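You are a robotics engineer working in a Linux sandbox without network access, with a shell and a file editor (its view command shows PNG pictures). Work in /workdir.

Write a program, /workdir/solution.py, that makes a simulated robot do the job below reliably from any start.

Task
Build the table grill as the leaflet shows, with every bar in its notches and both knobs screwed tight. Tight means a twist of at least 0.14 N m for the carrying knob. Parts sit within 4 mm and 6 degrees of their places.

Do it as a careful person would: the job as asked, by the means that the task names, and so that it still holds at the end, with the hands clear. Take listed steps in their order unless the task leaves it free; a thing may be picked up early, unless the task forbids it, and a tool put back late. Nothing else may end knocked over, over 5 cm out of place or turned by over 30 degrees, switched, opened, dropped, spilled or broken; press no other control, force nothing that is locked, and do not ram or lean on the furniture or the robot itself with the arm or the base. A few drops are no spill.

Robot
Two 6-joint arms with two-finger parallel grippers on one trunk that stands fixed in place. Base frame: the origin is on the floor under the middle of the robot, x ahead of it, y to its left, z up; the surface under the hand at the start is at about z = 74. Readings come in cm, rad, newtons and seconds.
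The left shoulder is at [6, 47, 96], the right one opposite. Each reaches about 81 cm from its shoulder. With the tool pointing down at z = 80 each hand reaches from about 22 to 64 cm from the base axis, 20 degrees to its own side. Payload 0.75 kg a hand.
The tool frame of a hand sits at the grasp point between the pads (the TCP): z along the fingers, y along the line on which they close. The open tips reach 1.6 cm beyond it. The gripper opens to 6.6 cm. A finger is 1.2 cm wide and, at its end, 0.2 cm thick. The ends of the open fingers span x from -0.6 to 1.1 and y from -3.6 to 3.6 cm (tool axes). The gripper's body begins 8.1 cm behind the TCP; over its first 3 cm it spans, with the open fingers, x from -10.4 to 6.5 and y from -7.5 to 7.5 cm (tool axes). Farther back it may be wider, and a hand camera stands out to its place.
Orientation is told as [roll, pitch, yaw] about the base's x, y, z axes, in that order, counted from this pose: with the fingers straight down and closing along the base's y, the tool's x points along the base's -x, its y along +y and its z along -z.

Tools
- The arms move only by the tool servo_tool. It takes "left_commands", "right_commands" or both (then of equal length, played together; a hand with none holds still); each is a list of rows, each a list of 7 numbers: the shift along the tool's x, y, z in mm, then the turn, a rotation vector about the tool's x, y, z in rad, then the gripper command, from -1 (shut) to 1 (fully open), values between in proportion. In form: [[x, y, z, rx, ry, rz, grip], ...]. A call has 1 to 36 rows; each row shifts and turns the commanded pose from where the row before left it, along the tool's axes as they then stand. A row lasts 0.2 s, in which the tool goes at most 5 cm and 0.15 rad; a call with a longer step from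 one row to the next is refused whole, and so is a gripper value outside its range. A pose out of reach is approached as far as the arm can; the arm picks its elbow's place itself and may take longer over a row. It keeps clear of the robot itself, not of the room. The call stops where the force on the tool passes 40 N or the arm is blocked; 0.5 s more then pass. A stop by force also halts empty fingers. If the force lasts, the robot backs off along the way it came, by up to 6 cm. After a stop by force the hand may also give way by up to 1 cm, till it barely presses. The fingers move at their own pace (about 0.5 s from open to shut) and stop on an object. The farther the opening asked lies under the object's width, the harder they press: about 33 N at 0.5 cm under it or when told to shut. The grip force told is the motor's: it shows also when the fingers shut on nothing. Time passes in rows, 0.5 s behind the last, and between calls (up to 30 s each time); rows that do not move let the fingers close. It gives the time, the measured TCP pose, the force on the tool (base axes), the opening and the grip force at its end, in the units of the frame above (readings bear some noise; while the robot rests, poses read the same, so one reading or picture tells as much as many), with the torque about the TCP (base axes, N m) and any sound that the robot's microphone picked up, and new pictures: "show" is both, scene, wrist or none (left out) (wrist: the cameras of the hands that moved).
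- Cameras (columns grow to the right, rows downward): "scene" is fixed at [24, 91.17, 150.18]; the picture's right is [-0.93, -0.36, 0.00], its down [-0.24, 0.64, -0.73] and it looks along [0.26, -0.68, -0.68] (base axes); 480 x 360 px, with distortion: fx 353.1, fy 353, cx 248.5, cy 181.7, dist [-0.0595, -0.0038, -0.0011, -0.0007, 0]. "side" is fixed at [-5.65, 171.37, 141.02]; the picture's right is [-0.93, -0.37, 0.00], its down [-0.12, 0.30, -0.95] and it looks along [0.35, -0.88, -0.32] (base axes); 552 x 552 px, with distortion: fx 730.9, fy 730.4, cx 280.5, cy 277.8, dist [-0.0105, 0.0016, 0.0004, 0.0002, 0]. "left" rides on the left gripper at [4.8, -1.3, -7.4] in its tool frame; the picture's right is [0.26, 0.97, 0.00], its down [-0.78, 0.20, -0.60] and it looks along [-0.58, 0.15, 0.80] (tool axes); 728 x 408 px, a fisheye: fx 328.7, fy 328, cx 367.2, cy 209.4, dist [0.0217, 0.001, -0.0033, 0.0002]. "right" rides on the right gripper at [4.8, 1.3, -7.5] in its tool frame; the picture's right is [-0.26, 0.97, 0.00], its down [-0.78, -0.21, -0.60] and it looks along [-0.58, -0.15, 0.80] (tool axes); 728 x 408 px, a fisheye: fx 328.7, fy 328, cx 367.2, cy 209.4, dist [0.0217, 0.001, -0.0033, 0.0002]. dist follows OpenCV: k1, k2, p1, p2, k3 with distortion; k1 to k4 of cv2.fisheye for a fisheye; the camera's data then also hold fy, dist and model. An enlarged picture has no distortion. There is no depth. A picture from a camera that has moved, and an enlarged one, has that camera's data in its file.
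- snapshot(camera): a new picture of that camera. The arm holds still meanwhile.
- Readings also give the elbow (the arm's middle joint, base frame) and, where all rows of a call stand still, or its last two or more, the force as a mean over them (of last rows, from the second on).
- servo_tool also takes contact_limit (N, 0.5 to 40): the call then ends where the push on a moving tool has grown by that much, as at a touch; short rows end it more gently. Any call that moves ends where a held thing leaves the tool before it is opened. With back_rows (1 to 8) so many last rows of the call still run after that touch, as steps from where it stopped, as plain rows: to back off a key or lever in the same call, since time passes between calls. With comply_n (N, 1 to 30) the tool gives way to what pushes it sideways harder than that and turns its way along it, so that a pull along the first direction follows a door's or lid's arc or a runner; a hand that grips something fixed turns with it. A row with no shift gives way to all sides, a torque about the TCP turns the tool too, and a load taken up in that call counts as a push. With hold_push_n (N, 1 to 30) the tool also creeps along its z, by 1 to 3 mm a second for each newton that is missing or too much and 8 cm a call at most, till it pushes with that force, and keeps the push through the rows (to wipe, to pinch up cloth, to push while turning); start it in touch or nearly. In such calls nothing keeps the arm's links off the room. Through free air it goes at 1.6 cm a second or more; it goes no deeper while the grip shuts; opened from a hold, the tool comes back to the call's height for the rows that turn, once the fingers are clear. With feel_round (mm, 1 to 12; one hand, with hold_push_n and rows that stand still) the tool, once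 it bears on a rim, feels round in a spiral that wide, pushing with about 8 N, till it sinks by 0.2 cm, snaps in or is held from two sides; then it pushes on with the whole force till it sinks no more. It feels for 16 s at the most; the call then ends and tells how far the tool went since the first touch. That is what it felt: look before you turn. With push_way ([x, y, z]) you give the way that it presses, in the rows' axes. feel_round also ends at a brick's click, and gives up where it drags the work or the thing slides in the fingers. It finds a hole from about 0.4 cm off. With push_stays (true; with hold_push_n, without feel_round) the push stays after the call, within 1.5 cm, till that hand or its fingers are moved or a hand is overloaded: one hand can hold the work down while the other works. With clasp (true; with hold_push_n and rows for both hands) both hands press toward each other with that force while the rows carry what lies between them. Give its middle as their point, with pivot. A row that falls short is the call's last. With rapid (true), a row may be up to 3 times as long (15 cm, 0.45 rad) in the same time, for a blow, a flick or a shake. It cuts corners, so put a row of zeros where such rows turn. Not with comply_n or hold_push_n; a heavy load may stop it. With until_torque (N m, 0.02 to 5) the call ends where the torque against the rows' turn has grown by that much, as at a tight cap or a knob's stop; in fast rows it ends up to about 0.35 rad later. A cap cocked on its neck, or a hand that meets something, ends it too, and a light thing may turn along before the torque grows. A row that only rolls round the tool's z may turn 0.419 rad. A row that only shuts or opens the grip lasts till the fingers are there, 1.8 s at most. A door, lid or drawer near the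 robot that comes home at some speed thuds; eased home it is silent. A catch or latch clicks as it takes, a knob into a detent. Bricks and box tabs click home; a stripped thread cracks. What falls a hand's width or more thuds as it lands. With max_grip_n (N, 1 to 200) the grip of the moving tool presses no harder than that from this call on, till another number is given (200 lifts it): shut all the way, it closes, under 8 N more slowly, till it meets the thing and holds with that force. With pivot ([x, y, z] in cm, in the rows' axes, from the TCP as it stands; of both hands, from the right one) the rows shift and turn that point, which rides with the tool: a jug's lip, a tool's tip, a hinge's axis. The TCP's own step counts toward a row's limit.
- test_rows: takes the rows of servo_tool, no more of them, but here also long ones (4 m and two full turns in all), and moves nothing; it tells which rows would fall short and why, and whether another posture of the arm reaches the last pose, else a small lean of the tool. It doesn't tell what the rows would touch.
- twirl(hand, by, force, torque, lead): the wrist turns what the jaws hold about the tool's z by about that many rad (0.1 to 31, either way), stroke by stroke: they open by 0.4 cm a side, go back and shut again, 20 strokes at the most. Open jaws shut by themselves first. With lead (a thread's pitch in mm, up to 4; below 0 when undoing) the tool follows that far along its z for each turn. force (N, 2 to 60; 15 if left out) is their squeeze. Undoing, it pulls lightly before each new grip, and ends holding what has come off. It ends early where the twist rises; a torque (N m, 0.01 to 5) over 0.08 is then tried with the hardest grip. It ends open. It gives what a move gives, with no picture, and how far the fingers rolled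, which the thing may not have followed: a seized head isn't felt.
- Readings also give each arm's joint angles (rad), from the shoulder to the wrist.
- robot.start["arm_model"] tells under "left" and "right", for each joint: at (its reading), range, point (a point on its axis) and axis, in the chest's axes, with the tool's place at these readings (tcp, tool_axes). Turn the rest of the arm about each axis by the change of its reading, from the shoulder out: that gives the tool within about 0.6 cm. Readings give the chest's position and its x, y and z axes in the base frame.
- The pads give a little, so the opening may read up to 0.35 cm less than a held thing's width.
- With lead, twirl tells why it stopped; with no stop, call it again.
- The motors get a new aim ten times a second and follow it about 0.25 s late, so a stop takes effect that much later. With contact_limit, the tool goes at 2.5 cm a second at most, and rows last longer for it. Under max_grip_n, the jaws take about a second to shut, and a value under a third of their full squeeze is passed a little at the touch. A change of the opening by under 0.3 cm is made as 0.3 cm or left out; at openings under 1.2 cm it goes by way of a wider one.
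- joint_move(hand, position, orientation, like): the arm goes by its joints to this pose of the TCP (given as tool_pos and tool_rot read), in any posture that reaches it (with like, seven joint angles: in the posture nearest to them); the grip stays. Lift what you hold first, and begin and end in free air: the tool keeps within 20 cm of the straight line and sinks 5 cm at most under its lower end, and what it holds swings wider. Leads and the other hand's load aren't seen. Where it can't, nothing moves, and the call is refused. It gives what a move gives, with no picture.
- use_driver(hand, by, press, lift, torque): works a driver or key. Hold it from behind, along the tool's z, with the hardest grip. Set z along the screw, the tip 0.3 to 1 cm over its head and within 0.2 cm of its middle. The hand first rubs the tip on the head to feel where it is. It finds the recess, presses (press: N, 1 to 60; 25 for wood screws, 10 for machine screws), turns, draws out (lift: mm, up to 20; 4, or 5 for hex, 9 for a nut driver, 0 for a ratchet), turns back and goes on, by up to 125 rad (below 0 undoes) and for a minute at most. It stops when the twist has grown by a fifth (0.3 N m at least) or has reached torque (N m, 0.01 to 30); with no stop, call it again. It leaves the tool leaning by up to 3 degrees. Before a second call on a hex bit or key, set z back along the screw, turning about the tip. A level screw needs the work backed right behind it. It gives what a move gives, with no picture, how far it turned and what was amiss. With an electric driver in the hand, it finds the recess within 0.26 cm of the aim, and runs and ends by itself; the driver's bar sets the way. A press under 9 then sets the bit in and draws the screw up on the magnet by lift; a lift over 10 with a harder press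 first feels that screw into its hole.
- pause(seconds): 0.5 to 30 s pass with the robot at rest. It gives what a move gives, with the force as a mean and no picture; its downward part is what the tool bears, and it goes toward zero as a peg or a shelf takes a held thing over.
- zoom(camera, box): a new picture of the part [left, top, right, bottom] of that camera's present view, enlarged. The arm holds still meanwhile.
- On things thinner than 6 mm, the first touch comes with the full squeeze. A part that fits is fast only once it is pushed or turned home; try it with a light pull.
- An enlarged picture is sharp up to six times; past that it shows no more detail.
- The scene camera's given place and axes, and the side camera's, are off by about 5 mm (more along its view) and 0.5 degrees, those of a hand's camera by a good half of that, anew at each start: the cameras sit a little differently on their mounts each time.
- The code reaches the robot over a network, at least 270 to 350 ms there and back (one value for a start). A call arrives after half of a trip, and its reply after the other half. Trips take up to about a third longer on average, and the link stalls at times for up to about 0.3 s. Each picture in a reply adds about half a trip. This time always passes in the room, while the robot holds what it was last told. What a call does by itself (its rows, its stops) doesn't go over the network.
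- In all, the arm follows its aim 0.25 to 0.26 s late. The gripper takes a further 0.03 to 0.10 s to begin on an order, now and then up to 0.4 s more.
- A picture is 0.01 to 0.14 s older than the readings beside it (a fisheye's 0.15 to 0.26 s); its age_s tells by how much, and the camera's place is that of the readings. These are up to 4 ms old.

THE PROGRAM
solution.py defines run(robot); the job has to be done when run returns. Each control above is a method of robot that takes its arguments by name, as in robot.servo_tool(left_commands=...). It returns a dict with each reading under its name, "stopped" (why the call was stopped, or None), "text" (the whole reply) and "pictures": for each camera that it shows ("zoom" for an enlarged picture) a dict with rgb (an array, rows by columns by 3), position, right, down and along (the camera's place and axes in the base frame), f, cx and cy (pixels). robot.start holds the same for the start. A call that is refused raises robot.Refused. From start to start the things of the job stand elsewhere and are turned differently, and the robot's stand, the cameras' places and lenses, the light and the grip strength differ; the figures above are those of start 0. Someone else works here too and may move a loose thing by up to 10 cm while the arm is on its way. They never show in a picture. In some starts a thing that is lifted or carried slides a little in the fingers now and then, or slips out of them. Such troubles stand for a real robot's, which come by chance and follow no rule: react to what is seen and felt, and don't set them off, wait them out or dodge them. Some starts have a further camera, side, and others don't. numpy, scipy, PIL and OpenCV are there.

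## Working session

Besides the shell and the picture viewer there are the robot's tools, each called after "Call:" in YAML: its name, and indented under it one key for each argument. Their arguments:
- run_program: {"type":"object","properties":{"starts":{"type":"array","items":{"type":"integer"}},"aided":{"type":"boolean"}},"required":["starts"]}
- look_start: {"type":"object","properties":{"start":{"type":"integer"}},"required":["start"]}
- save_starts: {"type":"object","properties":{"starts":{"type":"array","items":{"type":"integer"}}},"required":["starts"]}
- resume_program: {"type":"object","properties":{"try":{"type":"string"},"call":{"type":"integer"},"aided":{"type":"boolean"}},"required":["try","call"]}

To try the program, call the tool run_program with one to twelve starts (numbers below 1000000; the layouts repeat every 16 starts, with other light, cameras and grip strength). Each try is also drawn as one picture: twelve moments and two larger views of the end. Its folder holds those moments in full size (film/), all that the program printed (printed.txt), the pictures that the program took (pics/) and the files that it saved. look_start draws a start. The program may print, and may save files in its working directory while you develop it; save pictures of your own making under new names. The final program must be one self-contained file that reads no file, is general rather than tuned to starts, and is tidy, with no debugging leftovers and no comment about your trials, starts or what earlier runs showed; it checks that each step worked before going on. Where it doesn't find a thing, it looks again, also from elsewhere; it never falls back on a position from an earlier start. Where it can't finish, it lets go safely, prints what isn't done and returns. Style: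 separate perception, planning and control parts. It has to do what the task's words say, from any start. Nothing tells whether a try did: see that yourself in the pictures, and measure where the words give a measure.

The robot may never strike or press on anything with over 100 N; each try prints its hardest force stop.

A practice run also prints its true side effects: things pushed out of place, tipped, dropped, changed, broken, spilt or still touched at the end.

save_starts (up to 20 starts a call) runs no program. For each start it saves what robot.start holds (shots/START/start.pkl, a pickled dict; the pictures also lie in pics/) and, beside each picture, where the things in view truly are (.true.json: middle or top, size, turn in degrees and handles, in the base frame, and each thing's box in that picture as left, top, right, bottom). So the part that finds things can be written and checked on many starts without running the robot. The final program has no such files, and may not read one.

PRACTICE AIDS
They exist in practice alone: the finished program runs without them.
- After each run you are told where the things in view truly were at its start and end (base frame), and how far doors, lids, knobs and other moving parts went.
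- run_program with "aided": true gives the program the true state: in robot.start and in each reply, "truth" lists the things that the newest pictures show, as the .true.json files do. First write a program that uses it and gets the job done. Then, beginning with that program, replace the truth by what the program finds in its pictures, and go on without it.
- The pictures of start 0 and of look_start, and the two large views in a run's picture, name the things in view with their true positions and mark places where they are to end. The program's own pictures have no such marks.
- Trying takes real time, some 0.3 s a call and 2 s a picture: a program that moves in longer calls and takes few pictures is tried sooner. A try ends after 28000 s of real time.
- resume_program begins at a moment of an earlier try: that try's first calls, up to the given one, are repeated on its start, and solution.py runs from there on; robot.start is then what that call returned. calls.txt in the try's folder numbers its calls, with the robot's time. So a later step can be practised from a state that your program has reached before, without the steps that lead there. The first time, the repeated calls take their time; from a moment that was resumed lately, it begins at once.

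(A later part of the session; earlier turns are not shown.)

```bash
cd /workdir && ls && ls dev dev/src runs && wc -l dev/src/*.py && cat dev/build.sh
```

```text
__pycache__
dev
m0.png
m1.png
mont.py
pics
runs
shots
solution.py
start0
v.png
v2.png
dev:
armfit.pkl
armfit.py
armfit2.py
armfit3.py
base0.py
bg.py
build.sh
fb.py
fb2.py
fb3.py
fb4.py
fb5.py
fb_T.pkl
fb_T2.pkl
fb_T3.pkl
fb_T4.pkl
fb_T5.pkl
fg.py
fg2.py
fg3.py
fg_P.pkl
fg_P2.pkl
geo.py
lay.py
layouts.pkl
ortho.py
parts0.py
pfit.py
rk.py
rk2.py
rk_P.pkl
rk_T.pkl
sheet.py
sol.py
src
t.py
t_survey.py

dev/src:
10_geometry.py
20_models.py
30_measure.py
50_paths.py
70_control.py

runs:
002_start0
003_start0
004_start0
005_start3
006_start3
007_start3
008_start17
008_start3
008_start7
009_start3
010_start3
010_start4
  238 dev/src/10_geometry.py
  228 dev/src/20_models.py
  269 dev/src/30_measure.py
  105 dev/src/50_paths.py
  166 dev/src/70_control.py
 1006 total
#!/bin/bash
# usage: build.sh [extra files...]  -> /workdir/solution.py ; dev/sol.py is the same without extras
cd /workdir/dev; cat src/*.py > sol.py; cat src/*.py "$@" > ../solution.py; python3 -m py_compile ../solution.py && wc -l ../solution.py
```

```bash
cd /workdir && cat dev/src/10_geometry.py dev/src/20_models.py
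```

```text
"""Builds the table grill with two arms and their hand cameras.

Perception finds the parts by their colours and then measures them by fitting the edges of
their models to the pictures.  Planning chooses where the firebox is to stand, the grips, the
viewpoints and the ways.  Control moves the soft arms against their friction.  The job, at the
end of the file, works through the leaflet and checks each step.

Lengths are in cm and angles in rad; a pose is a 4 x 4 matrix in the base frame.
"""
import itertools
import math
from dataclasses import dataclass, field
from functools import lru_cache

import cv2
import numpy as np
from scipy import ndimage
from scipy.spatial.transform import Rotation

TABLE = 74.0
UP = np.array([0.0, 0.0, 1.0])


class Trouble(Exception):
    """A step did not go as planned; the text says how."""


# ======================================================================================
# Geometry
# ======================================================================================

def unit(v):
    v = np.asarray(v, float)
    return v / (np.linalg.norm(v, axis=-1, keepdims=True) + 1e-12)


def rot(v):
    return cv2.Rodrigues(np.asarray(v, float))[0]


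def rotvec(R):
    return Rotation.from_matrix(R).as_rotvec()


def about(axis, angle):
    """The rotation about coordinate axis 0, 1 or 2."""
    c, s = math.cos(angle), math.sin(angle)
    if axis == 2:
        return np.array([[c, -s, 0], [s, c, 0], [0, 0, 1.0]])
    if axis == 1:
        return np.array([[c, 0, s], [0, 1.0, 0], [-s, 0, c]])
    return np.array([[1.0, 0, 0], [0, c, -s], [0, s, c]])


def pose(R=None, p=(0, 0, 0)):
    T = np.eye(4)
    T[:3, 3] = p
    if R is not None:
        T[:3, :3] = R
    return T


def upright(x, y, yaw=0.0, z=TABLE):
    return pose(about(2, yaw), (x, y, z))


def yaw_of(T):
    return math.atan2(T[1, 0], T[0, 0])


def wrap(angle):
    return (angle + np.pi) % (2 * np.pi) - np.pi


def shifted(T, d):
    return pose(T[:3, :3], T[:3, 3] + d)


def inv(T):
    return pose(T[:3, :3].T, -T[:3, :3].T @ T[:3, 3])


def apply(T, X):
    return np.asarray(X, float) @ T[:3, :3].T + T[:3, 3]


def twist(d):
    """The pose made of a shift d[:3] and a rotation vector d[3:]."""
    return pose(rot(d[3:]), d[:3])


def untwist(T):
    return np.r_[T[:3, 3], rotvec(T[:3, :3])]


def adjoint(T):
    """Takes small twists from the frame T to the frame in which T is given."""
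    R = T[:3, :3]
    return np.block([[R, np.cross(T[:3, 3], R.T).T], [np.zeros((3, 3)), R]])


def blend(A, B, t):
    return A @ twist(t * untwist(inv(A) @ B))


def nearest_rotation(M):
    u, _, vt = np.linalg.svd(M)
    return u @ vt


class Solid:
    """A convex body between two matching polygons.

    Where the body is round, its facet edges show only on its silhouette: "mantle" marks the
    edges that join the polygons as such, "ends" those of the polygons themselves.
    """

    def __init__(self, a, b, smooth=None):
        self.a, self.b, self.smooth = np.asarray(a, float), np.asarray(b, float), smooth

    def moved(self, T):
        return Solid(apply(T, self.a), apply(T, self.b), self.smooth)

    def edges(self):
        a, b = self.a, self.b
        on_ends = np.arange(3 * len(a)) < 2 * len(a)
        smooth = (on_ends & (self.smooth == "ends")) | (~on_ends & (self.smooth == "mantle"))
        return np.r_[a, b, a], np.r_[np.roll(a, -1, 0), np.roll(b, -1, 0), b], smooth

    def planes(self):
        a, b = self.a, self.b
        a1, b1 = np.roll(a, -1, 0), np.roll(b, -1, 0)
        n = unit(np.r_[np.cross(b1 - a, b - a1), [np.cross(a, a1).sum(0)], [np.cross(b, b1).sum(0)]])
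        p = np.r_[(a + a1 + b + b1) / 4, [a.mean(0)], [b.mean(0)]]
        n *= np.sign(((p - (a.mean(0) + b.mean(0)) / 2) * n).sum(1))[:, None]
        return np.c_[n, -(n * p).sum(1)]


def prism(polygon, low, high, axis=2):
    polygon = np.asarray(polygon, float)
    return Solid(np.insert(polygon, axis, low, 1), np.insert(polygon, axis, high, 1))


def box(x0, x1, y0, y1, z0, z1):
    return prism([(x0, y0), (x1, y0), (x1, y1), (x0, y1)], z0, z1)


def cone(r0, r1, z0, z1, centre=(0, 0), n=20):
    angles = np.arange(n) * 2 * np.pi / n
    circle = np.c_[np.cos(angles), np.sin(angles)]
    return Solid(np.insert(centre + r0 * circle, 2, z0, 1), np.insert(centre + r1 * circle, 2, z1, 1), "mantle")


def lathe(profile, centre=(0, 0), n=20):
    """The ring that a convex (radius, height) profile sweeps."""
    r, z = np.transpose(profile)
    cuts = [np.c_[centre[0] + r * np.cos(a), centre[1] + r * np.sin(a), z] for a in np.linspace(0, 2 * np.pi, n + 1)]
    return [Solid(a, b, "ends") for a, b in zip(cuts, cuts[1:])]


def socket(x, y, half_x, half_y, wall, z0, z1, lead, lead_depth):
    """Four walls round a rectangular opening with a chamfered lead-in."""
    def cut(centre, half, s):
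        return [(centre + s * half, z0), (centre + s * (half + wall), z0), (centre + s * (half + wall), z1),
                (centre + s * (half + lead), z1), (centre + s * half, z1 - lead_depth)]
    return [solid for s in (-1, 1) for solid in (
        prism(cut(x, half_x, s), y - half_y - wall, y + half_y + wall, 1),
        prism(cut(y, half_y, s), x - half_x - wall, x + half_x + wall, 0))]


def mirrored(polygon):
    return [(-x, z) for x, z in polygon]


class Body:
    """A union of convex solids that points and rays can be tested against."""

    def __init__(self, solids):
        self.solids = solids
        planes = [solid.planes() for solid in solids]
        self.planes = np.concatenate(planes).astype("f4")
        self.first = np.cumsum([0] + [len(p) for p in planes[:-1]])
        self.corners = np.concatenate([np.r_[solid.a, solid.b] for solid in solids])
        self.low, self.high = self.corners.min(0), self.corners.max(0)
        self.centre, self.radius = (self.low + self.high) / 2, np.linalg.norm(self.high - self.low) / 2

    def distance(self, X):
        """A lower bound of the points' distances, below zero inside."""
        heights = X.astype("f4") @ self.planes[:, :3].T + self.planes[:, 3]
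        return np.maximum.reduceat(heights, self.first, 1).min(1)

    def hides(self, eye, X, grow=0.0):
        """Which of the points this body, grown a little, hides from the eye."""
        rays = X - eye
        along = np.clip(rays @ (self.centre - eye) / (rays * rays).sum(1), 0, 1)
        hidden = np.linalg.norm(eye + along[:, None] * rays - self.centre, axis=1) < self.radius + 2 * grow
        if hidden.any():
            start = (self.planes[:, :3] @ eye + self.planes[:, 3] - grow).astype("f4")
            slope = rays[hidden].astype("f4") @ self.planes[:, :3].T
            with np.errstate(divide="ignore", invalid="ignore"):
                t = -start / slope
            enter = np.maximum.reduceat(np.where(slope < 0, t, 0), self.first, 1)
            leave = np.minimum.reduceat(np.where(slope >= 0, t, 1), self.first, 1)
            hidden[hidden] = (np.maximum(enter, 0) < np.minimum(leave, 1)).any(1)
        return hidden


class Shape(Body):
    """A body with sample points along the edges of its surface."""

    def __init__(self, solids, step=0.4, wanted=None):
        super().__init__(solids)
        A, B, smooth = (np.concatenate(part) for part in zip(*(solid.edges() for solid in solids)))
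        length = np.linalg.norm(B - A, axis=1)
        count = np.where(length > 0.15, np.maximum(1, np.round(length / step)), 0).astype(int)
        edge = np.repeat(np.arange(len(A)), count)
        X = A[edge] + np.concatenate([(np.arange(n) + 0.5) / n for n in count if n])[:, None] * (B - A)[edge]
        D = unit(B - A)[edge]
        # A small ring of probes round a sample tells a true edge from a seam between two solids.
        u = unit(np.cross(D, [0.31, 0.53, 0.79]))
        ring = np.stack([np.cos(a) * u + np.sin(a) * np.cross(D, u) for a in np.arange(48) * np.pi / 24 + 0.013])
        inside = np.stack([self.distance(X + 0.01 * probe) < 0 for probe in ring])
        filled = inside.sum(0)
        keep = ((filled > 0) & (filled < 46) & (np.abs(filled - 24) > 2)) | (smooth[edge] & (filled < 30))
        keep &= np.isin(np.arange(len(X)), np.unique(np.c_[X, np.abs(D)].round(2), axis=0, return_index=True)[1])
        if wanted:
            keep &= wanted(X)
        self.points, self.directions, self.smooth = X[keep], D[keep], smooth[edge][keep]
        self.normals = unit(-(ring * inside[:, :, None]).sum(0))[keep]
        self.spacing = (length / np.maximum(count, 1))[edge][keep]

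    def visible(self, eye):
        """The indices of the edge samples that show from the eye."""
        X = self.points + 0.004 * self.normals
        rays = unit(X - eye)
        sharp = ~self.smooth | (np.abs((rays * self.normals).sum(1)) < 0.16)
        index = np.flatnonzero(sharp & (np.abs((rays * self.directions).sum(1)) < 0.985))
        return index[~self.hides(eye, X[index])]


# ======================================================================================
# Models of the things.  Each stands upright on its origin with its length along x; the
# firebox has its grease ring toward -y.
# ======================================================================================

def plate(polygons, thickness):
    return [prism(polygon, -thickness / 2, thickness / 2, 1) for polygon in polygons]


def firebox_solids():
    solids = [box(-11.4, 11.4, -7, 7, 2.0, 2.4), cone(2.07, 2.07, 2.0, 2.4, (0, -9.1))]
    solids += socket(0, 0, 11.1, 6.7, 0.3, 2.4, 4.2, 0.08, 0.13)
    solids += socket(0, 8.14, 10.05, 0.18, 0.3, 2.0, 4.6, 0.14, 0.24)
    solids += lathe([(1.67, 2.4), (2.07, 2.4), (2.07, 3.4), (1.82, 3.4), (1.67, 3.25)], (0, -9.1))
    for x in (-7.2, 0, 7.2):
        solids += socket(x, 0, 2.67, 5.57, 0.315, 2.4, 3.0, 0.15, 0.22)
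    for s in (-1, 1):
        solids += socket(s * 12.05, 0, 0.25, 6.55, 0.3, 2.0, 5.0, 0.15, 0.25)
        solids += [box(s * 6.2, s * 6.8, *rest) for rest in (
            (-7.78, -7.0, 2.0, 6.6), (-10.18, -6.82, 6.6, 7.18), (-10.18, -9.68, 7.18, 8.18), (-7.32, -6.82, 7.18, 8.18))]
        solids += [box(s * 9.7, s * 11.1, t * 5.4, t * 6.8, 0, 2.0) for t in (-1, 1)]
    return solids


def brick_solids():
    return [box(-5.5, 5.5, -2.6, 2.6, 0, 2.6)]


def cup_solids():
    return [cone(1.6, 1.6, 0, 0.2)] + lathe([(1.45, 0.2), (1.6, 0.2), (1.6, 3.2), (1.45, 3.2)])


def gutter_solids():
    return [box(-10, 10, -1.1, 1.1, 0.3, 0.45)] + socket(0, 0, 9.85, 0.95, 0.15, 0.45, 1.7, 0.001, 0.01)


def frame_solids():
    ear = [(5.06, 6.5), (6.5, 6.5), (6.5, 7.5), (5.18, 7.5), (5.06, 7.3)]
    return plate([[(-6.5, 0.3), (-6.2, 0), (6.2, 0), (6.5, 0.3), (6.5, 6.5), (-6.5, 6.5)], ear, mirrored(ear),
                  [(-4.54, 6.5), (4.54, 6.5), (4.54, 7.3), (4.42, 7.5), (-4.42, 7.5), (-4.54, 7.3)],
                  [(-2.6, 7.5), (2.6, 7.5), (0.9, 9.2), (-0.9, 9.2)]], 0.4) + [
        cone(0.7, 0.7, 9.1, 9.6), cone(0.29, 0.29, 9.6, 10.8)]


def bearer_solids():
    foot = [(12.44, 0), (13.1, 0), (13.1, 0.8), (12.31, 0.8), (12.31, 0.15)]
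    end = [(9, 1.6), (13.1, 1.6), (13.1, 2.4), (9.8, 2.4)]
    teeth = [[(x - 1.8, 1.6), (x + 1.8, 1.6), (x + 1, 2.4), (x - 1, 2.4)] for x in (-7.2, -3.6, 0, 3.6, 7.2)]
    return plate([[(-13.1, 0.8), (13.1, 0.8), (13.1, 1.6), (-13.1, 1.6)], foot, mirrored(foot), end, mirrored(end),
                  [(-11.66, 0), (11.66, 0), (11.79, 0.15), (11.79, 0.8), (-11.79, 0.8), (-11.79, 0.15)]] + teeth, 0.4)


def bar_solids():
    slope = [(0, 0.3), (0.9, 1.2), (0.69, 1.29), (0, 0.6)]
    lip = [(0.9, 1.2), (0.9, 1.9), (0.69, 1.9), (0.69, 1.29)]
    leg = [(0, 0), (0.7, 0), (0.7, 1.05), (0, 0.35)]
    return ([prism(p, -7.5, 7.5, 0) for p in (slope, mirrored(slope), lip, mirrored(lip))]
            + [prism(p, s * 5.2, s * 5.67, 0) for p in (leg, mirrored(leg)) for s in (-1, 1)])


def back_plate_solids():
    half = [(9.7, 0), (10, 0.3), (10, 8.84), (8.34, 10.5)]
    return plate([half + mirrored(half)[::-1]], 0.26)


def knob_solids():
    return [cone(1.1, 1.1, 0, 1.7), cone(1.5, 1.5, 1.7, 3.2), cone(1.5, 1.15, 3.2, 3.6)]


def rack_solids():
    """The wooden rack; its plates stand across it, along x."""
    walls = [2.1, 0.3, -0.3, -4.0, -4.6, -8.35, -8.85, -12.35, -12.85, -16.4, -16.8, -18.75]
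    return [box(-4.5, 4.5, -19.4, 2.1, 0, 0.5)] + [box(-2.8, 2.8, a, b, 0.5, 2.37) for a, b in zip(walls[::2], walls[1::2])]


def leaflet_solids():
    """The leaflet on its stand; it faces -y."""
    return [prism([(0, 0), (12, 25), (20, 0)], -18, 18, 0)]


MODELS = {"firebox": firebox_solids, "brick": brick_solids, "cup": cup_solids, "gutter": gutter_solids,
          "frame": frame_solids, "bearer": bearer_solids, "bar": bar_solids, "back plate": back_plate_solids,
          "knob": knob_solids, "rack": rack_solids, "leaflet": leaflet_solids}


@lru_cache(None)
def shape_of(kind):
    return Shape(MODELS[kind](), {"firebox": 0.6, "leaflet": 1.0}.get(kind, 0.3))


RACK_SLOTS = [(kind, upright(0, y, z=1.0)) for kind, y in (
    ("frame", 0), ("frame", -4.3), ("bearer", -8.6), ("bearer", -12.6), ("back plate", -16.6))]

# The leaflet's steps in their order: the kind of part and its seats in the firebox's frame.
STEPS = [
    ("brick", [upright(x, 0, np.pi / 2, 2.4) for x in (-7.2, 0, 7.2)]),
    ("cup", [upright(0, -9.1, 0, 2.4)]),
    ("gutter", [upright(0, -8.5, 0, 6.9)]),
    ("frame", [upright(x, 0, np.pi / 2, 2.4) for x in (-12.05, 12.05)]),
    ("bearer", [upright(0, y, 0, 8.1) for y in (4.8, -4.8)]),
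    ("bar", [upright(x, 0, np.pi / 2, 9.4) for x in (-9, -5.4, -1.8, 1.8, 5.4, 9)]),
    ("back plate", [upright(0, 8.14, 0, 2.4)]),
    ("knob", [upright(x, 0, 0, 12.0) for x in (-12.05, 12.05)]),
]


@dataclass(eq=False)
class Thing:
    """Something on the table.  Its state is "loose", "held", "built" or "fixed"."""
    kind: str
    T: np.ndarray
    state: str = "loose"

    @property
    def shape(self):
        return shape_of(self.kind)

    @property
    def middle(self):
        return apply(self.T, self.shape.centre)


# ======================================================================================
# Model of the robot.  An arm's joints are waist, shoulder, elbow, forearm roll, wrist bend
# and wrist roll.
# ======================================================================================

SHOULDERS = {"left": np.array([6.0, 47.0, 96.0]), "right": np.array([6.0, -47.0, 96.0])}
UPPER_ARM, FOREARM, HAND = np.array([6.0, 0.0, 30.0]), 30.0, 20.0
JOINT_LOW = np.array([-2.6, -1.5, 0.42, -2.0, 0.2, -2.85])
JOINT_HIGH = np.array([2.6, 1.15, 2.9, 2.0, 2.1, 2.85])
FINGERS_DOWN = np.diag([-1.0, 1.0, -1.0])
WIDE_OPEN = 6.6
FINGERTIP = np.array([0.4, 0.0, 1.55])
STAND = Body([box(-30, 18.5, -75, 75, 0, 83.5), box(-30, 2, -14, 14, 0, 170)]
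             + [cone(11, 11, 83, 102, shoulder[:2], 8) for shoulder in SHOULDERS.values()])


def joint_frames(side, q):
    """The points and axes of the six joints, and the pose of the tool."""
    waist = about(2, q[0])
    fore = waist @ about(1, q[1] + q[2])
    rolled = fore @ about(2, q[3])
    R = rolled @ about(1, q[4]) @ about(2, q[5])
    shoulder = SHOULDERS[side]
    elbow = shoulder + waist @ about(1, q[1]) @ UPPER_ARM
    wrist = elbow + FOREARM * fore[:, 2]
    return (np.array([shoulder, shoulder, elbow, elbow, wrist, wrist]),
            np.array([UP, waist[:, 1], waist[:, 1], fore[:, 2], rolled[:, 1], R[:, 2]]),
            pose(R, wrist + HAND * R[:, 2]))


def tool_pose(side, q):
    return joint_frames(side, q)[2]


def joints_for(side, T):
    """The elbow-up joint angles for a tool pose, or for the nearest one where it lies too far."""
    x, y, z = T[:3, 3] - HAND * T[:3, 2] - SHOULDERS[side]
    upper, crank = math.hypot(UPPER_ARM[0], UPPER_ARM[2]), math.atan2(UPPER_ARM[0], UPPER_ARM[2])
    bend = math.acos(max(-1.0, min(1.0, (x * x + y * y + z * z - upper ** 2 - FOREARM ** 2) / (2 * upper * FOREARM))))
    waist = math.atan2(y, x)
    lean = math.atan2(math.hypot(x, y), z) - math.atan2(FOREARM * math.sin(bend), upper + FOREARM * math.cos(bend))
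    M = (about(2, waist) @ about(1, lean + bend)).T @ T[:3, :3]
    return np.array([waist, lean - crank, bend + crank, math.atan2(M[1, 2], M[0, 2]),
                     math.acos(max(-1.0, min(1.0, M[2, 2]))), math.atan2(M[2, 1], -M[2, 0])])


def joint_room(q):
    """How far the posture keeps from the nearest joint limit."""
    return min((q - JOINT_LOW).min(), (JOINT_HIGH - q).min())


def gravity_torques(side, q):
    """The arm's own weight at its joints, in N m."""
    points, axes, T = joint_frames(side, q)
    weights = [(8.0, 1, (points[1] + 2 * points[2]) / 3), (7.0, 3, 0.4 * points[2] + 0.6 * points[4]),
               (8.0, 5, apply(T, (0.0, 0.0, -12.0)))]
    torques = np.zeros(6)
    for weight, last, at in weights:
        lever = (at - points)[:last + 1] / 100
        torques[:last + 1] += weight * (lever[:, 0] * axes[:last + 1, 1] - lever[:, 1] * axes[:last + 1, 0])
    return torques


def finger_solids(gap, whole=True):
    """Both fingers in the tool's frame: their tapering ends and, if whole, their roots."""
    def slab(outline, s, inner, outer):
        return Solid(*[[(x, s * (gap / 2 + 0.1 * (1.55 - z) + depth(z)), z) for x, z in outline] for depth in (inner, outer)])
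    solids = []
    for s in (-1, 1):
        solids.append(slab([(-0.11, 1.55), (0.9, 1.55), (1.78, -3), (-1.74, -3)], s, lambda z: 0, lambda z: 0.67 - 0.33 * z))
        if whole:
            solids += [slab(outline, s, lambda z: 0, lambda z: 1.9) for outline in (
                [(1.78, -3), (2.3, -5.5), (-2.8, -5.5), (-1.74, -3)],
                [(2.1, -4.3), (3.0, -5.1), (3.2, -5.9), (2.6, -6.9), (2.6, -8.5), (-2.2, -8.5), (-3.0, -5.9)])]
        else:
            solids.append(slab([(0.29, -0.25), (0.83, -3), (-0.7, -3)], s, lambda z: -0.012, lambda z: 0.05))
    return solids


@lru_cache(None)
def fingers(gap):
    return Body(finger_solids(gap))


@lru_cache(None)
def hand_balls(gap):
    """Balls (x, y, z, radius) that cover the hand, fine at the fingertips."""
    balls = [(0, y, -9.7, 2.6) for y in (-6, -3, 0, 3, 6)] + [(0, 0, z, 4.0) for z in (-13, -17, -21)]
    balls += [(5.2, y, -9.2, 2.0) for y in (-1.3, 1.3)] + [(-9.6, y, -11.8, 3.0) for y in (-1.3, 1.3)] + [(-5.5, 0, -12.5, 2.5)]
    for s in (-1, 1):
        for z in (1.45, 1.1, 0.7, 0.2, -0.4, -1.1, -1.9, -2.8, -4.0, -5.5, -7.2):
            radius = min(0.33 - 0.165 * z, 1.1)
            low, high = max(0.45 + 0.36 * (z - 2.5), -3.0) - 0.2 + radius, min(1.2 - 0.19 * z + 0.8 * (z < -5), 3.2) - radius
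            for x in np.linspace(low, high, max(2, round((high - low) / max(radius, 0.3)))):
                balls.append((x, s * (gap / 2 + 0.1 * (1.55 - z) + radius), z, radius))
    return np.array(balls)


def arm_balls(side, q, gap):
    """Balls that cover the forearm and the hand."""
    points, _, T = joint_frames(side, q)
    hand = hand_balls(round(gap, 1))
    forearm = points[2] + np.linspace(0, 0.85, 6)[:, None] * (points[4] - points[2])
    return np.r_[np.c_[forearm, np.full(6, 4.0)], np.c_[apply(T, hand[:, :3]), hand[:, 3]]]
```

```bash
cd /workdir && cat dev/src/30_measure.py dev/src/50_paths.py
```

```text
# ======================================================================================
# Perception: pictures, and measuring a pose by fitting a model's edges to them
# ======================================================================================

class View:
    """A picture from a hand camera, with its lens, its pose T and what stands in its way."""

    def __init__(self, picture, side, read, gap, balls):
        self.rgb = picture["rgb"]
        self.side, self.read, self.gap, self.balls = side, read, round(gap, 1), balls
        self.size = np.array(self.rgb.shape[1::-1])
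        self.lens = picture.get("dist") if picture.get("model") == "fisheye" else None
        self.focal = np.array([picture["f"], picture.get("fy", picture["f"])])
        self.centre = np.array([picture["cx"], picture["cy"]]) + (0.0 if self.lens is None else 0.5)
        self.T = self.mount = np.eye(4)
        self.tone = cv2.GaussianBlur(8 * np.sqrt(self.rgb.astype("f4") + 4), (0, 0), 0.8)
        rng = np.random.default_rng(0)
        spots = rng.uniform(0.2 * self.size, 0.8 * self.size, (400, 2))
        self.noise = max(0.08, float(np.median(self.profiles(spots, unit(rng.normal(size=(400, 2))), 3, 3.0))))

    @property
    def eye(self):
        return self.T[:3, 3]

    def distortion(self, angle):
        return 1 + sum(k * angle ** (2 * i + 2) for i, k in enumerate(self.lens))

    def pixels(self, X):
        C = (X - self.eye) @ self.T[:3, :3]
        if self.lens is None:
            return C[..., :2] / np.maximum(C[..., 2:], 1e-3) * self.focal + self.centre
        radius = np.hypot(C[..., 0], C[..., 1]) + 1e-9
        angle = np.minimum(np.arctan2(radius, C[..., 2]), 1.5)
        return C[..., :2] * (angle * self.distortion(angle) / radius)[..., None] * self.focal + self.centre

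    def rays(self, pixels):
        xy = (pixels - self.centre) / self.focal
        if self.lens is not None:
            radius = np.linalg.norm(xy, axis=1) + 1e-9
            angle = np.minimum(radius / self.distortion(radius / self.distortion(radius)), 1.5)
            xy = xy * (np.tan(angle) / radius)[:, None]
        return unit(np.c_[xy, np.ones(len(xy))]) @ self.T[:3, :3].T

    def frames(self, pixels, margin=4):
        inside = ((pixels > margin) & (pixels < self.size - 1 - margin)).all(-1)
        return inside if self.lens is None else inside & (np.linalg.norm(pixels - self.centre, axis=-1) < 345)

    def shows(self, X, others=()):
        """Which points lie in the picture and behind neither the robot nor one of the other things."""
        shown = self.frames(self.pixels(X))
        shown[shown] = in_sight(X[shown], self.T @ inv(self.mount), self.mount, self.gap, self.balls, others)
        return shown

    def profiles(self, pixels, normals, reach, length):
        """The strength of an edge across each pixel's normal, at the offsets -reach to reach."""
        tangents = np.c_[-normals[:, 1], normals[:, 0]] * np.reshape(length, (-1, 1))
        across = np.arange(-reach - 1, reach + 2)[None, :, None] * normals[:, None]
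        total = 0
        for along in (-1, -0.5, 0, 0.5, 1):
            at = ((pixels + along * tangents)[:, None] + across).astype("f4")
            total = total + cv2.remap(self.tone, at, None, cv2.INTER_LINEAR, borderMode=cv2.BORDER_REPLICATE)
        slope = (total[:, 2:] - total[:, :-2]) / 10
        grey = slope.mean(2)
        return np.sqrt(grey ** 2 + ((slope - grey[..., None]) ** 2).sum(2))


def in_sight(X, tool, mount, gap, balls, others):
    """Which points a hand's camera sees past its own fingers, the other arm's balls and the other things."""
    eye = (tool @ mount)[:3, 3]
    seen = np.ones(len(X), bool)
    bodies = [(fingers(gap), tool, 0.1)] if gap >= 0 else []
    for body, T, grow in bodies + [(thing.shape, thing.T, 0.04) for thing in others]:
        back = inv(T)
        seen[seen] = ~body.hides(apply(back, eye), apply(back, X[seen]), grow)
    if len(balls):
        rays, centres = X[seen] - eye, balls[:, :3] - eye
        square, dots = (rays * rays).sum(1)[:, None], rays @ centres.T
        along = np.clip(dots / square, 0, 1)
        seen[seen] = ((centres * centres).sum(1) - 2 * along * dots + along ** 2 * square > (balls[:, 3] + 0.1) ** 2).all(1)
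    return seen


class Outline:
    """The edge samples of a shape that show in one view, and how they move with the shape."""

    def __init__(self, view, shape, T, others, most=700):
        index = shape.visible(apply(inv(T), view.eye))
        index = index[view.shows(apply(T, shape.points[index]), others)]
        if len(index) > most:
            index = np.random.default_rng(0).choice(index, most, replace=False)
        self.view, self.points = view, shape.points[index]
        self.steps = shape.directions[index] * shape.spacing[index, None]
        self.put(T)

    def __len__(self):
        return len(self.points)

    def put(self, T):
        X = apply(T, self.points)
        self.pixels = self.view.pixels(X)
        tangents = (self.view.pixels(X + 0.02 * self.steps @ T[:3, :3].T) - self.pixels) / 0.02
        self.length = np.linalg.norm(tangents, axis=1)
        self.normals = unit(np.c_[tangents[:, 1], -tangents[:, 0]])
        shift = np.stack([((self.view.pixels(X + 0.01 * axis) - self.pixels) * self.normals).sum(1) / 0.01
                          for axis in T[:3, :3].T], 1)
        self.jacobian = np.c_[shift, np.cross(self.points, shift)]
        self.weight = np.minimum(1, self.length / 4)

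    def profiles(self, reach):
        return self.view.profiles(self.pixels, self.normals, reach, np.clip(self.length / 2, 1, 5))

    def nearest_edges(self, spread):
        """For each sample the offset in pixels of the best edge near by, and its weight."""
        reach = int(3 * spread) + 2
        strength = self.profiles(reach)
        before, here, after = strength[:, :-2], strength[:, 1:-1], strength[:, 2:]
        offset = np.arange(1 - reach, reach) + np.clip(
            0.5 * (before - after) / np.minimum(before - 2 * here + after, -1e-6), -0.5, 0.5)
        clear = np.maximum(here / self.view.noise - 2, 0)
        clear /= clear + 3
        score = np.where((here >= before) & (here > after), clear * np.exp(-0.5 * (offset / spread) ** 2), 0)
        best = np.arange(len(score)), score.argmax(1)
        return offset[best], np.where(score[best] > 1e-3, clear[best], 0) * self.weight


@dataclass
class Fit:
    """A measured pose, the share of the model's edges found there, and the covariance of its twist."""
    T: np.ndarray
    share: float = 0.0
    count: int = 0
    covariance: np.ndarray = field(default_factory=lambda: np.eye(6))

    def error_at(self, points):
        """The largest standard error among these points of the model."""
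        slopes = [np.c_[np.eye(3), np.cross(np.eye(3), point).T] for point in points]
        return max(math.sqrt(np.trace(J @ self.covariance @ J.T)) for J in slopes)


def freedom(shift, turn, frame=None):
    """How a pose may be off: a column for each standard error, given in a frame of the model."""
    spread = np.diag(np.r_[np.broadcast_to(shift, 3), np.broadcast_to(turn, 3)])
    return spread if frame is None else adjoint(frame) @ spread


def search_edges(outlines, T0, free, rng):
    """Anneals toward the pose whose outline lies on the most edges; returns it in standard errors."""
    z, width = np.zeros(free.shape[1]), 1.0
    while True:
        for outline in outlines:
            outline.put(T0 @ twist(free @ z))
        tables, blurs = [], []
        for outline in outlines:
            J = outline.jacobian @ free
            spread = width * math.sqrt((J * J).sum(1).mean())
            blur = max(0.8, spread / 4)
            reach = int(min(90, 3 * spread + 6 * blur))
            strength = outline.profiles(reach)
            strength = cv2.GaussianBlur(strength / (strength + 1.0 + 3 * outline.view.noise), (0, 1), blur)
            strength -= 0.7 * cv2.GaussianBlur(strength, (0, 1), 6 * blur)
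            some = rng.permutation(len(J))[:300]
            tables.append((J[some].astype("f4"), (strength * outline.weight[:, None])[some] * len(J) / len(some), reach))
            blurs.append(blur)
        mean, covariance = np.zeros(len(z)), np.eye(len(z)) * width ** 2
        for _ in range(3):
            trials = rng.multivariate_normal(mean, covariance, 900)
            score = -0.002 * sum(map(len, outlines)) * ((z + trials) ** 2).sum(1)
            for J, strength, reach in tables:
                column = np.clip(np.rint(trials.astype("f4") @ J.T).astype(int) + reach, 0, 2 * reach)
                score += strength[np.arange(len(J)), column].sum(1)
            best = trials[np.argsort(-score)[:30]]
            mean, covariance = best.mean(0), 1.5 * np.cov(best.T) + 1e-4 * width ** 2 * np.eye(len(z))
        z, width = z + mean, width * 0.45
        if max(blurs) < 1.3:
            return z


def fit(shape, T0, free, views, others=(), tries=2):
    """Measures a shape's pose near T0.  With no tries it only settles on the nearest edges."""
    def outlines_at(T):
        return [outline for outline in (Outline(view, shape, T, others) for view in views) if len(outline) > 5]

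    best, first, rng = Fit(T0), outlines_at(T0), np.random.default_rng(0)
    for attempt in range(tries + 1 if first else 0):
        z = search_edges(first, T0, free, rng) if attempt else np.zeros(free.shape[1])
        outlines = outlines_at(T0 @ twist(free @ z)) if attempt else first
        if not outlines:
            continue
        for spread in (3.0, 2.0, 1.4, 1.0, 1.0):
            for outline in outlines:
                outline.put(T0 @ twist(free @ z))
            offset, weight = (np.concatenate(part) for part in zip(*(o.nearest_edges(spread) for o in outlines)))
            J, step = np.concatenate([outline.jacobian for outline in outlines]) @ free, np.zeros(len(z))
            for scale in (1.0, 0.7, 0.5, 0.5):
                robust = weight / (1 + ((offset - J @ step) / (scale * spread)) ** 2) ** 2 / spread ** 2
                information = J.T @ (J * robust[:, None]) + np.eye(len(z))
                step = np.linalg.solve(information, J.T @ (robust * offset) - z)
            z = z + step
        expected = np.concatenate([outline.weight for outline in outlines])
        share = np.minimum(2 * weight, expected) @ np.exp(-0.5 * (offset / 0.8) ** 2) / expected.sum()
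        if share > best.share:
            best = Fit(T0 @ twist(free @ z), share, len(offset), free @ np.linalg.inv(information) @ free.T)
    return best


# ======================================================================================
# Perception: where the arms and their cameras truly are
# ======================================================================================

class Calibration:
    """The errors of one arm: joint offsets, sag under its own weight, and the camera's mount."""
    SPREAD = np.r_[0.02, 0.008, 0.01, 0.03, 0.035, 0.05, [0.0015, 0.003, 0.008, 0.008], [0.04] * 3, [0.003] * 3]

    def __init__(self, side, mount):
        self.side, self.measured_mount, self.errors = side, mount, np.zeros(len(self.SPREAD))

    @property
    def mount(self):
        return self.measured_mount @ twist(self.errors[10:])

    def offsets(self, q):
        return self.errors[:6] + np.r_[0, self.errors[6:10], 0] * gravity_torques(self.side, q)

    def camera(self, read):
        return tool_pose(self.side, read + self.offsets(read)) @ self.mount

    def place(self, view):
        view.T, view.mount = self.camera(view.read), self.mount
        return view

    def measure_mount(self, views):
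        """Finds the camera's place on the hand from the fingers in its pictures."""
        found = []
        for view in views:
            ends = Shape(finger_solids(view.gap, whole=False), 0.12, lambda X: X[:, 2] > (-2.6 + 2.0 * (X[:, 0] > 1.2)))
            gap, balls, view.gap, view.balls = view.gap, view.balls, -1, ()
            seen = fit(ends, view.T @ inv(self.mount), freedom(0.3, 0.005, self.mount), [view])
            view.gap, view.balls = gap, balls
            found.append((seen.share, untwist(inv(self.mount) @ inv(seen.T) @ view.T)))
        top = max(share for share, _ in found)
        if top > 0.4:
            self.measured_mount = self.mount @ twist(np.median([d for share, d in found if share > 0.8 * top], axis=0))


def calibrate(calibrations, sightings):
    """Fits both arms' errors to sightings (view, fit) of the resting firebox; returns its pose."""
    relative = [inv(view.T) @ seen.T for view, seen in sightings]
    floors = [freedom(0.04, 0.0015, inv(T)) for T in relative]
    weights = [np.linalg.inv(np.linalg.cholesky(2 * seen.covariance + floor @ floor.T))
               for (_, seen), floor in zip(sightings, floors)]
    start = sightings[0][1].T
    spread = np.r_[Calibration.SPREAD, Calibration.SPREAD, 10, 10, 1]

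    def misfits(z):
        errors = z * spread
        calibrations["left"].errors, calibrations["right"].errors = np.split(errors[:-3], 2)
        T = upright(start[0, 3] + errors[-3], start[1, 3] + errors[-2], yaw_of(start) + errors[-1])
        return T, np.array([W @ untwist(inv(T) @ calibrations[view.side].camera(view.read) @ Z)
                            for (view, _), Z, W in zip(sightings, relative, weights)])

    z = np.zeros(len(spread))
    for scale in (1000, 30, 8, 5):
        misfit = misfits(z)[1]
        J = np.stack([(misfits(z + 1e-4 * step)[1] - misfit).ravel() / 1e-4 for step in np.eye(len(z))], 1)
        robust = np.repeat(1 / (1 + (misfit ** 2).sum(1) / scale ** 2), 6)
        z = z - np.linalg.solve(J.T @ (J * robust[:, None]) + np.eye(len(z)), J.T @ (robust * misfit.ravel()) + z)
    return misfits(z)[0]


# ======================================================================================
# Planning: clearance, ways through free air, and viewpoints
# ======================================================================================

@dataclass
class Rig:
    """An arm as an obstacle: its opening, and points of what it holds in the tool's frame."""
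    side: str
    gap: float = WIDE_OPEN
    load: np.ndarray = field(default_factory=lambda: np.zeros((0, 3)))

    def balls(self, q):
        held = apply(tool_pose(self.side, q), self.load)
        return np.r_[arm_balls(self.side, q, self.gap), np.c_[held, np.zeros(len(held))]]


class Obstacles:
    """The table, the robot's stand, some things, and balls that stand for the other arm."""

    def __init__(self, things, balls=()):
        self.bodies = [(thing.shape, inv(thing.T)) for thing in things] + [(STAND, np.eye(4))]
        self.balls = np.reshape(balls, (-1, 4))

    def clearance(self, balls, enough=3.0):
        """The least distance of the balls from anything, as far as it is under enough."""
        X, radii = balls[:, :3], balls[:, 3]
        least = min(enough, (X[:, 2] - radii).min() - TABLE)
        for body, back in self.bodies:
            local = X @ back[:3, :3].T + back[:3, 3]
            near = np.maximum(body.low - local, local - body.high).max(1) - radii < least
            if near.any():
                least = min(least, (body.distance(local[near]) - radii[near]).min())
        if len(self.balls):
            square = (X * X).sum(1)[:, None] - 2 * X @ self.balls[:, :3].T + (self.balls[:, :3] ** 2).sum(1)
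            least = min(least, (np.sqrt(np.abs(square)) - radii[:, None] - self.balls[:, 3]).min() - 1.5)
        return least


def straight(side, A, B, step=1.0):
    """The postures along the straight way of the tool from A to B."""
    turn = rotvec(A[:3, :3].T @ B[:3, :3])
    n = 1 + int(max(np.linalg.norm(B[:3, 3] - A[:3, 3]), 20 * np.linalg.norm(turn)) / step)
    return [joints_for(side, pose(A[:3, :3] @ rot(t * turn), A[:3, 3] + t * (B[:3, 3] - A[:3, 3])))
            for t in np.linspace(0, 1, n + 1)]


def sweep(a, b):
    """About how far the hand goes between two postures."""
    return float(np.linalg.norm((b - a) * [55, 55, 45, 20, 22, 12]))


def route(rig, start, goal, obstacles, margin=2.0):
    """A list of postures from start to goal that keeps clear of the obstacles, or None."""
    ends = [(q, obstacles.clearance(rig.balls(q))) for q in (start, goal)]

    def free(a, b):
        n = 2 + int(sweep(a, b) / 2.0)
        for t in sorted(np.linspace(0, 1, n)[1:-1], key=lambda t: abs(t - 0.5)):
            q = a + t * (b - a)
            needed = min([margin] + [room - 0.15 + 0.1 * sweep(q, end) for end, room in ends])
            if obstacles.clearance(rig.balls(q), margin) < needed:
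                return False
        return True

    def raised(q):
        """The posture itself, and the ones above it that a free way leads to."""
        T, ways = tool_pose(rig.side, q), [[q]]
        inward = unit((SHOULDERS[rig.side] - T[:3, 3]) * [1, 1, 0])
        for height in (4, 9, 15, 22):
            for back in (0, 3, 7):
                above = joints_for(rig.side, shifted(T, height * UP + back * inward))
                if joint_room(above) > 0 and free(ways[-1][-1], above):
                    ways.append(ways[-1] + [above])
                    break
        return ways

    if free(start, goal):
        return [start, goal]
    pairs = sorted(itertools.product(raised(start), raised(goal)), key=lambda pair: len(pair[0]) + len(pair[1]))
    for up, down in pairs[1:]:
        if free(up[-1], down[-1]):
            return up + down[::-1]
    rng = np.random.default_rng(0)
    for attempt in range(150):
        up, down = pairs[rng.integers(len(pairs))]
        via = (up[-1] + down[-1]) / 2 + rng.normal(size=6) * [0.3, 0.3, 0.3, 0.3, 0.3, 0.6] * (0.5 + attempt / 75) - [0, 0.3, 0, 0, 0, 0]
        if joint_room(via) > 0 and obstacles.clearance(rig.balls(via)) > margin and free(up[-1], via) and free(via, down[-1]):
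            return up + [via] + down[::-1]
    return None


def aimed(side, mount, eye, target, rolls=24):
    """The postures in which the camera is at the eye and sees the target between the open fingers."""
    ray = mount[:3, :3] @ unit([0.03 if side == "right" else -0.03, 0.1, 1.0])
    sight = unit(np.subtract(target, eye))
    R = rot(unit(np.cross(ray, sight)) * math.acos(np.clip(ray @ sight, -1, 1)))
    turns = [rot(sight * roll) @ R for roll in np.arange(rolls) * 2 * np.pi / rolls]
    postures = [joints_for(side, pose(R, eye - R @ mount[:3, 3])) for R in turns]
    return [q for q in postures if joint_room(q) > 0.08]


def bearing(azimuth, elevation):
    return np.array([math.cos(azimuth) * math.cos(elevation), math.sin(azimuth) * math.cos(elevation), math.sin(elevation)])
```

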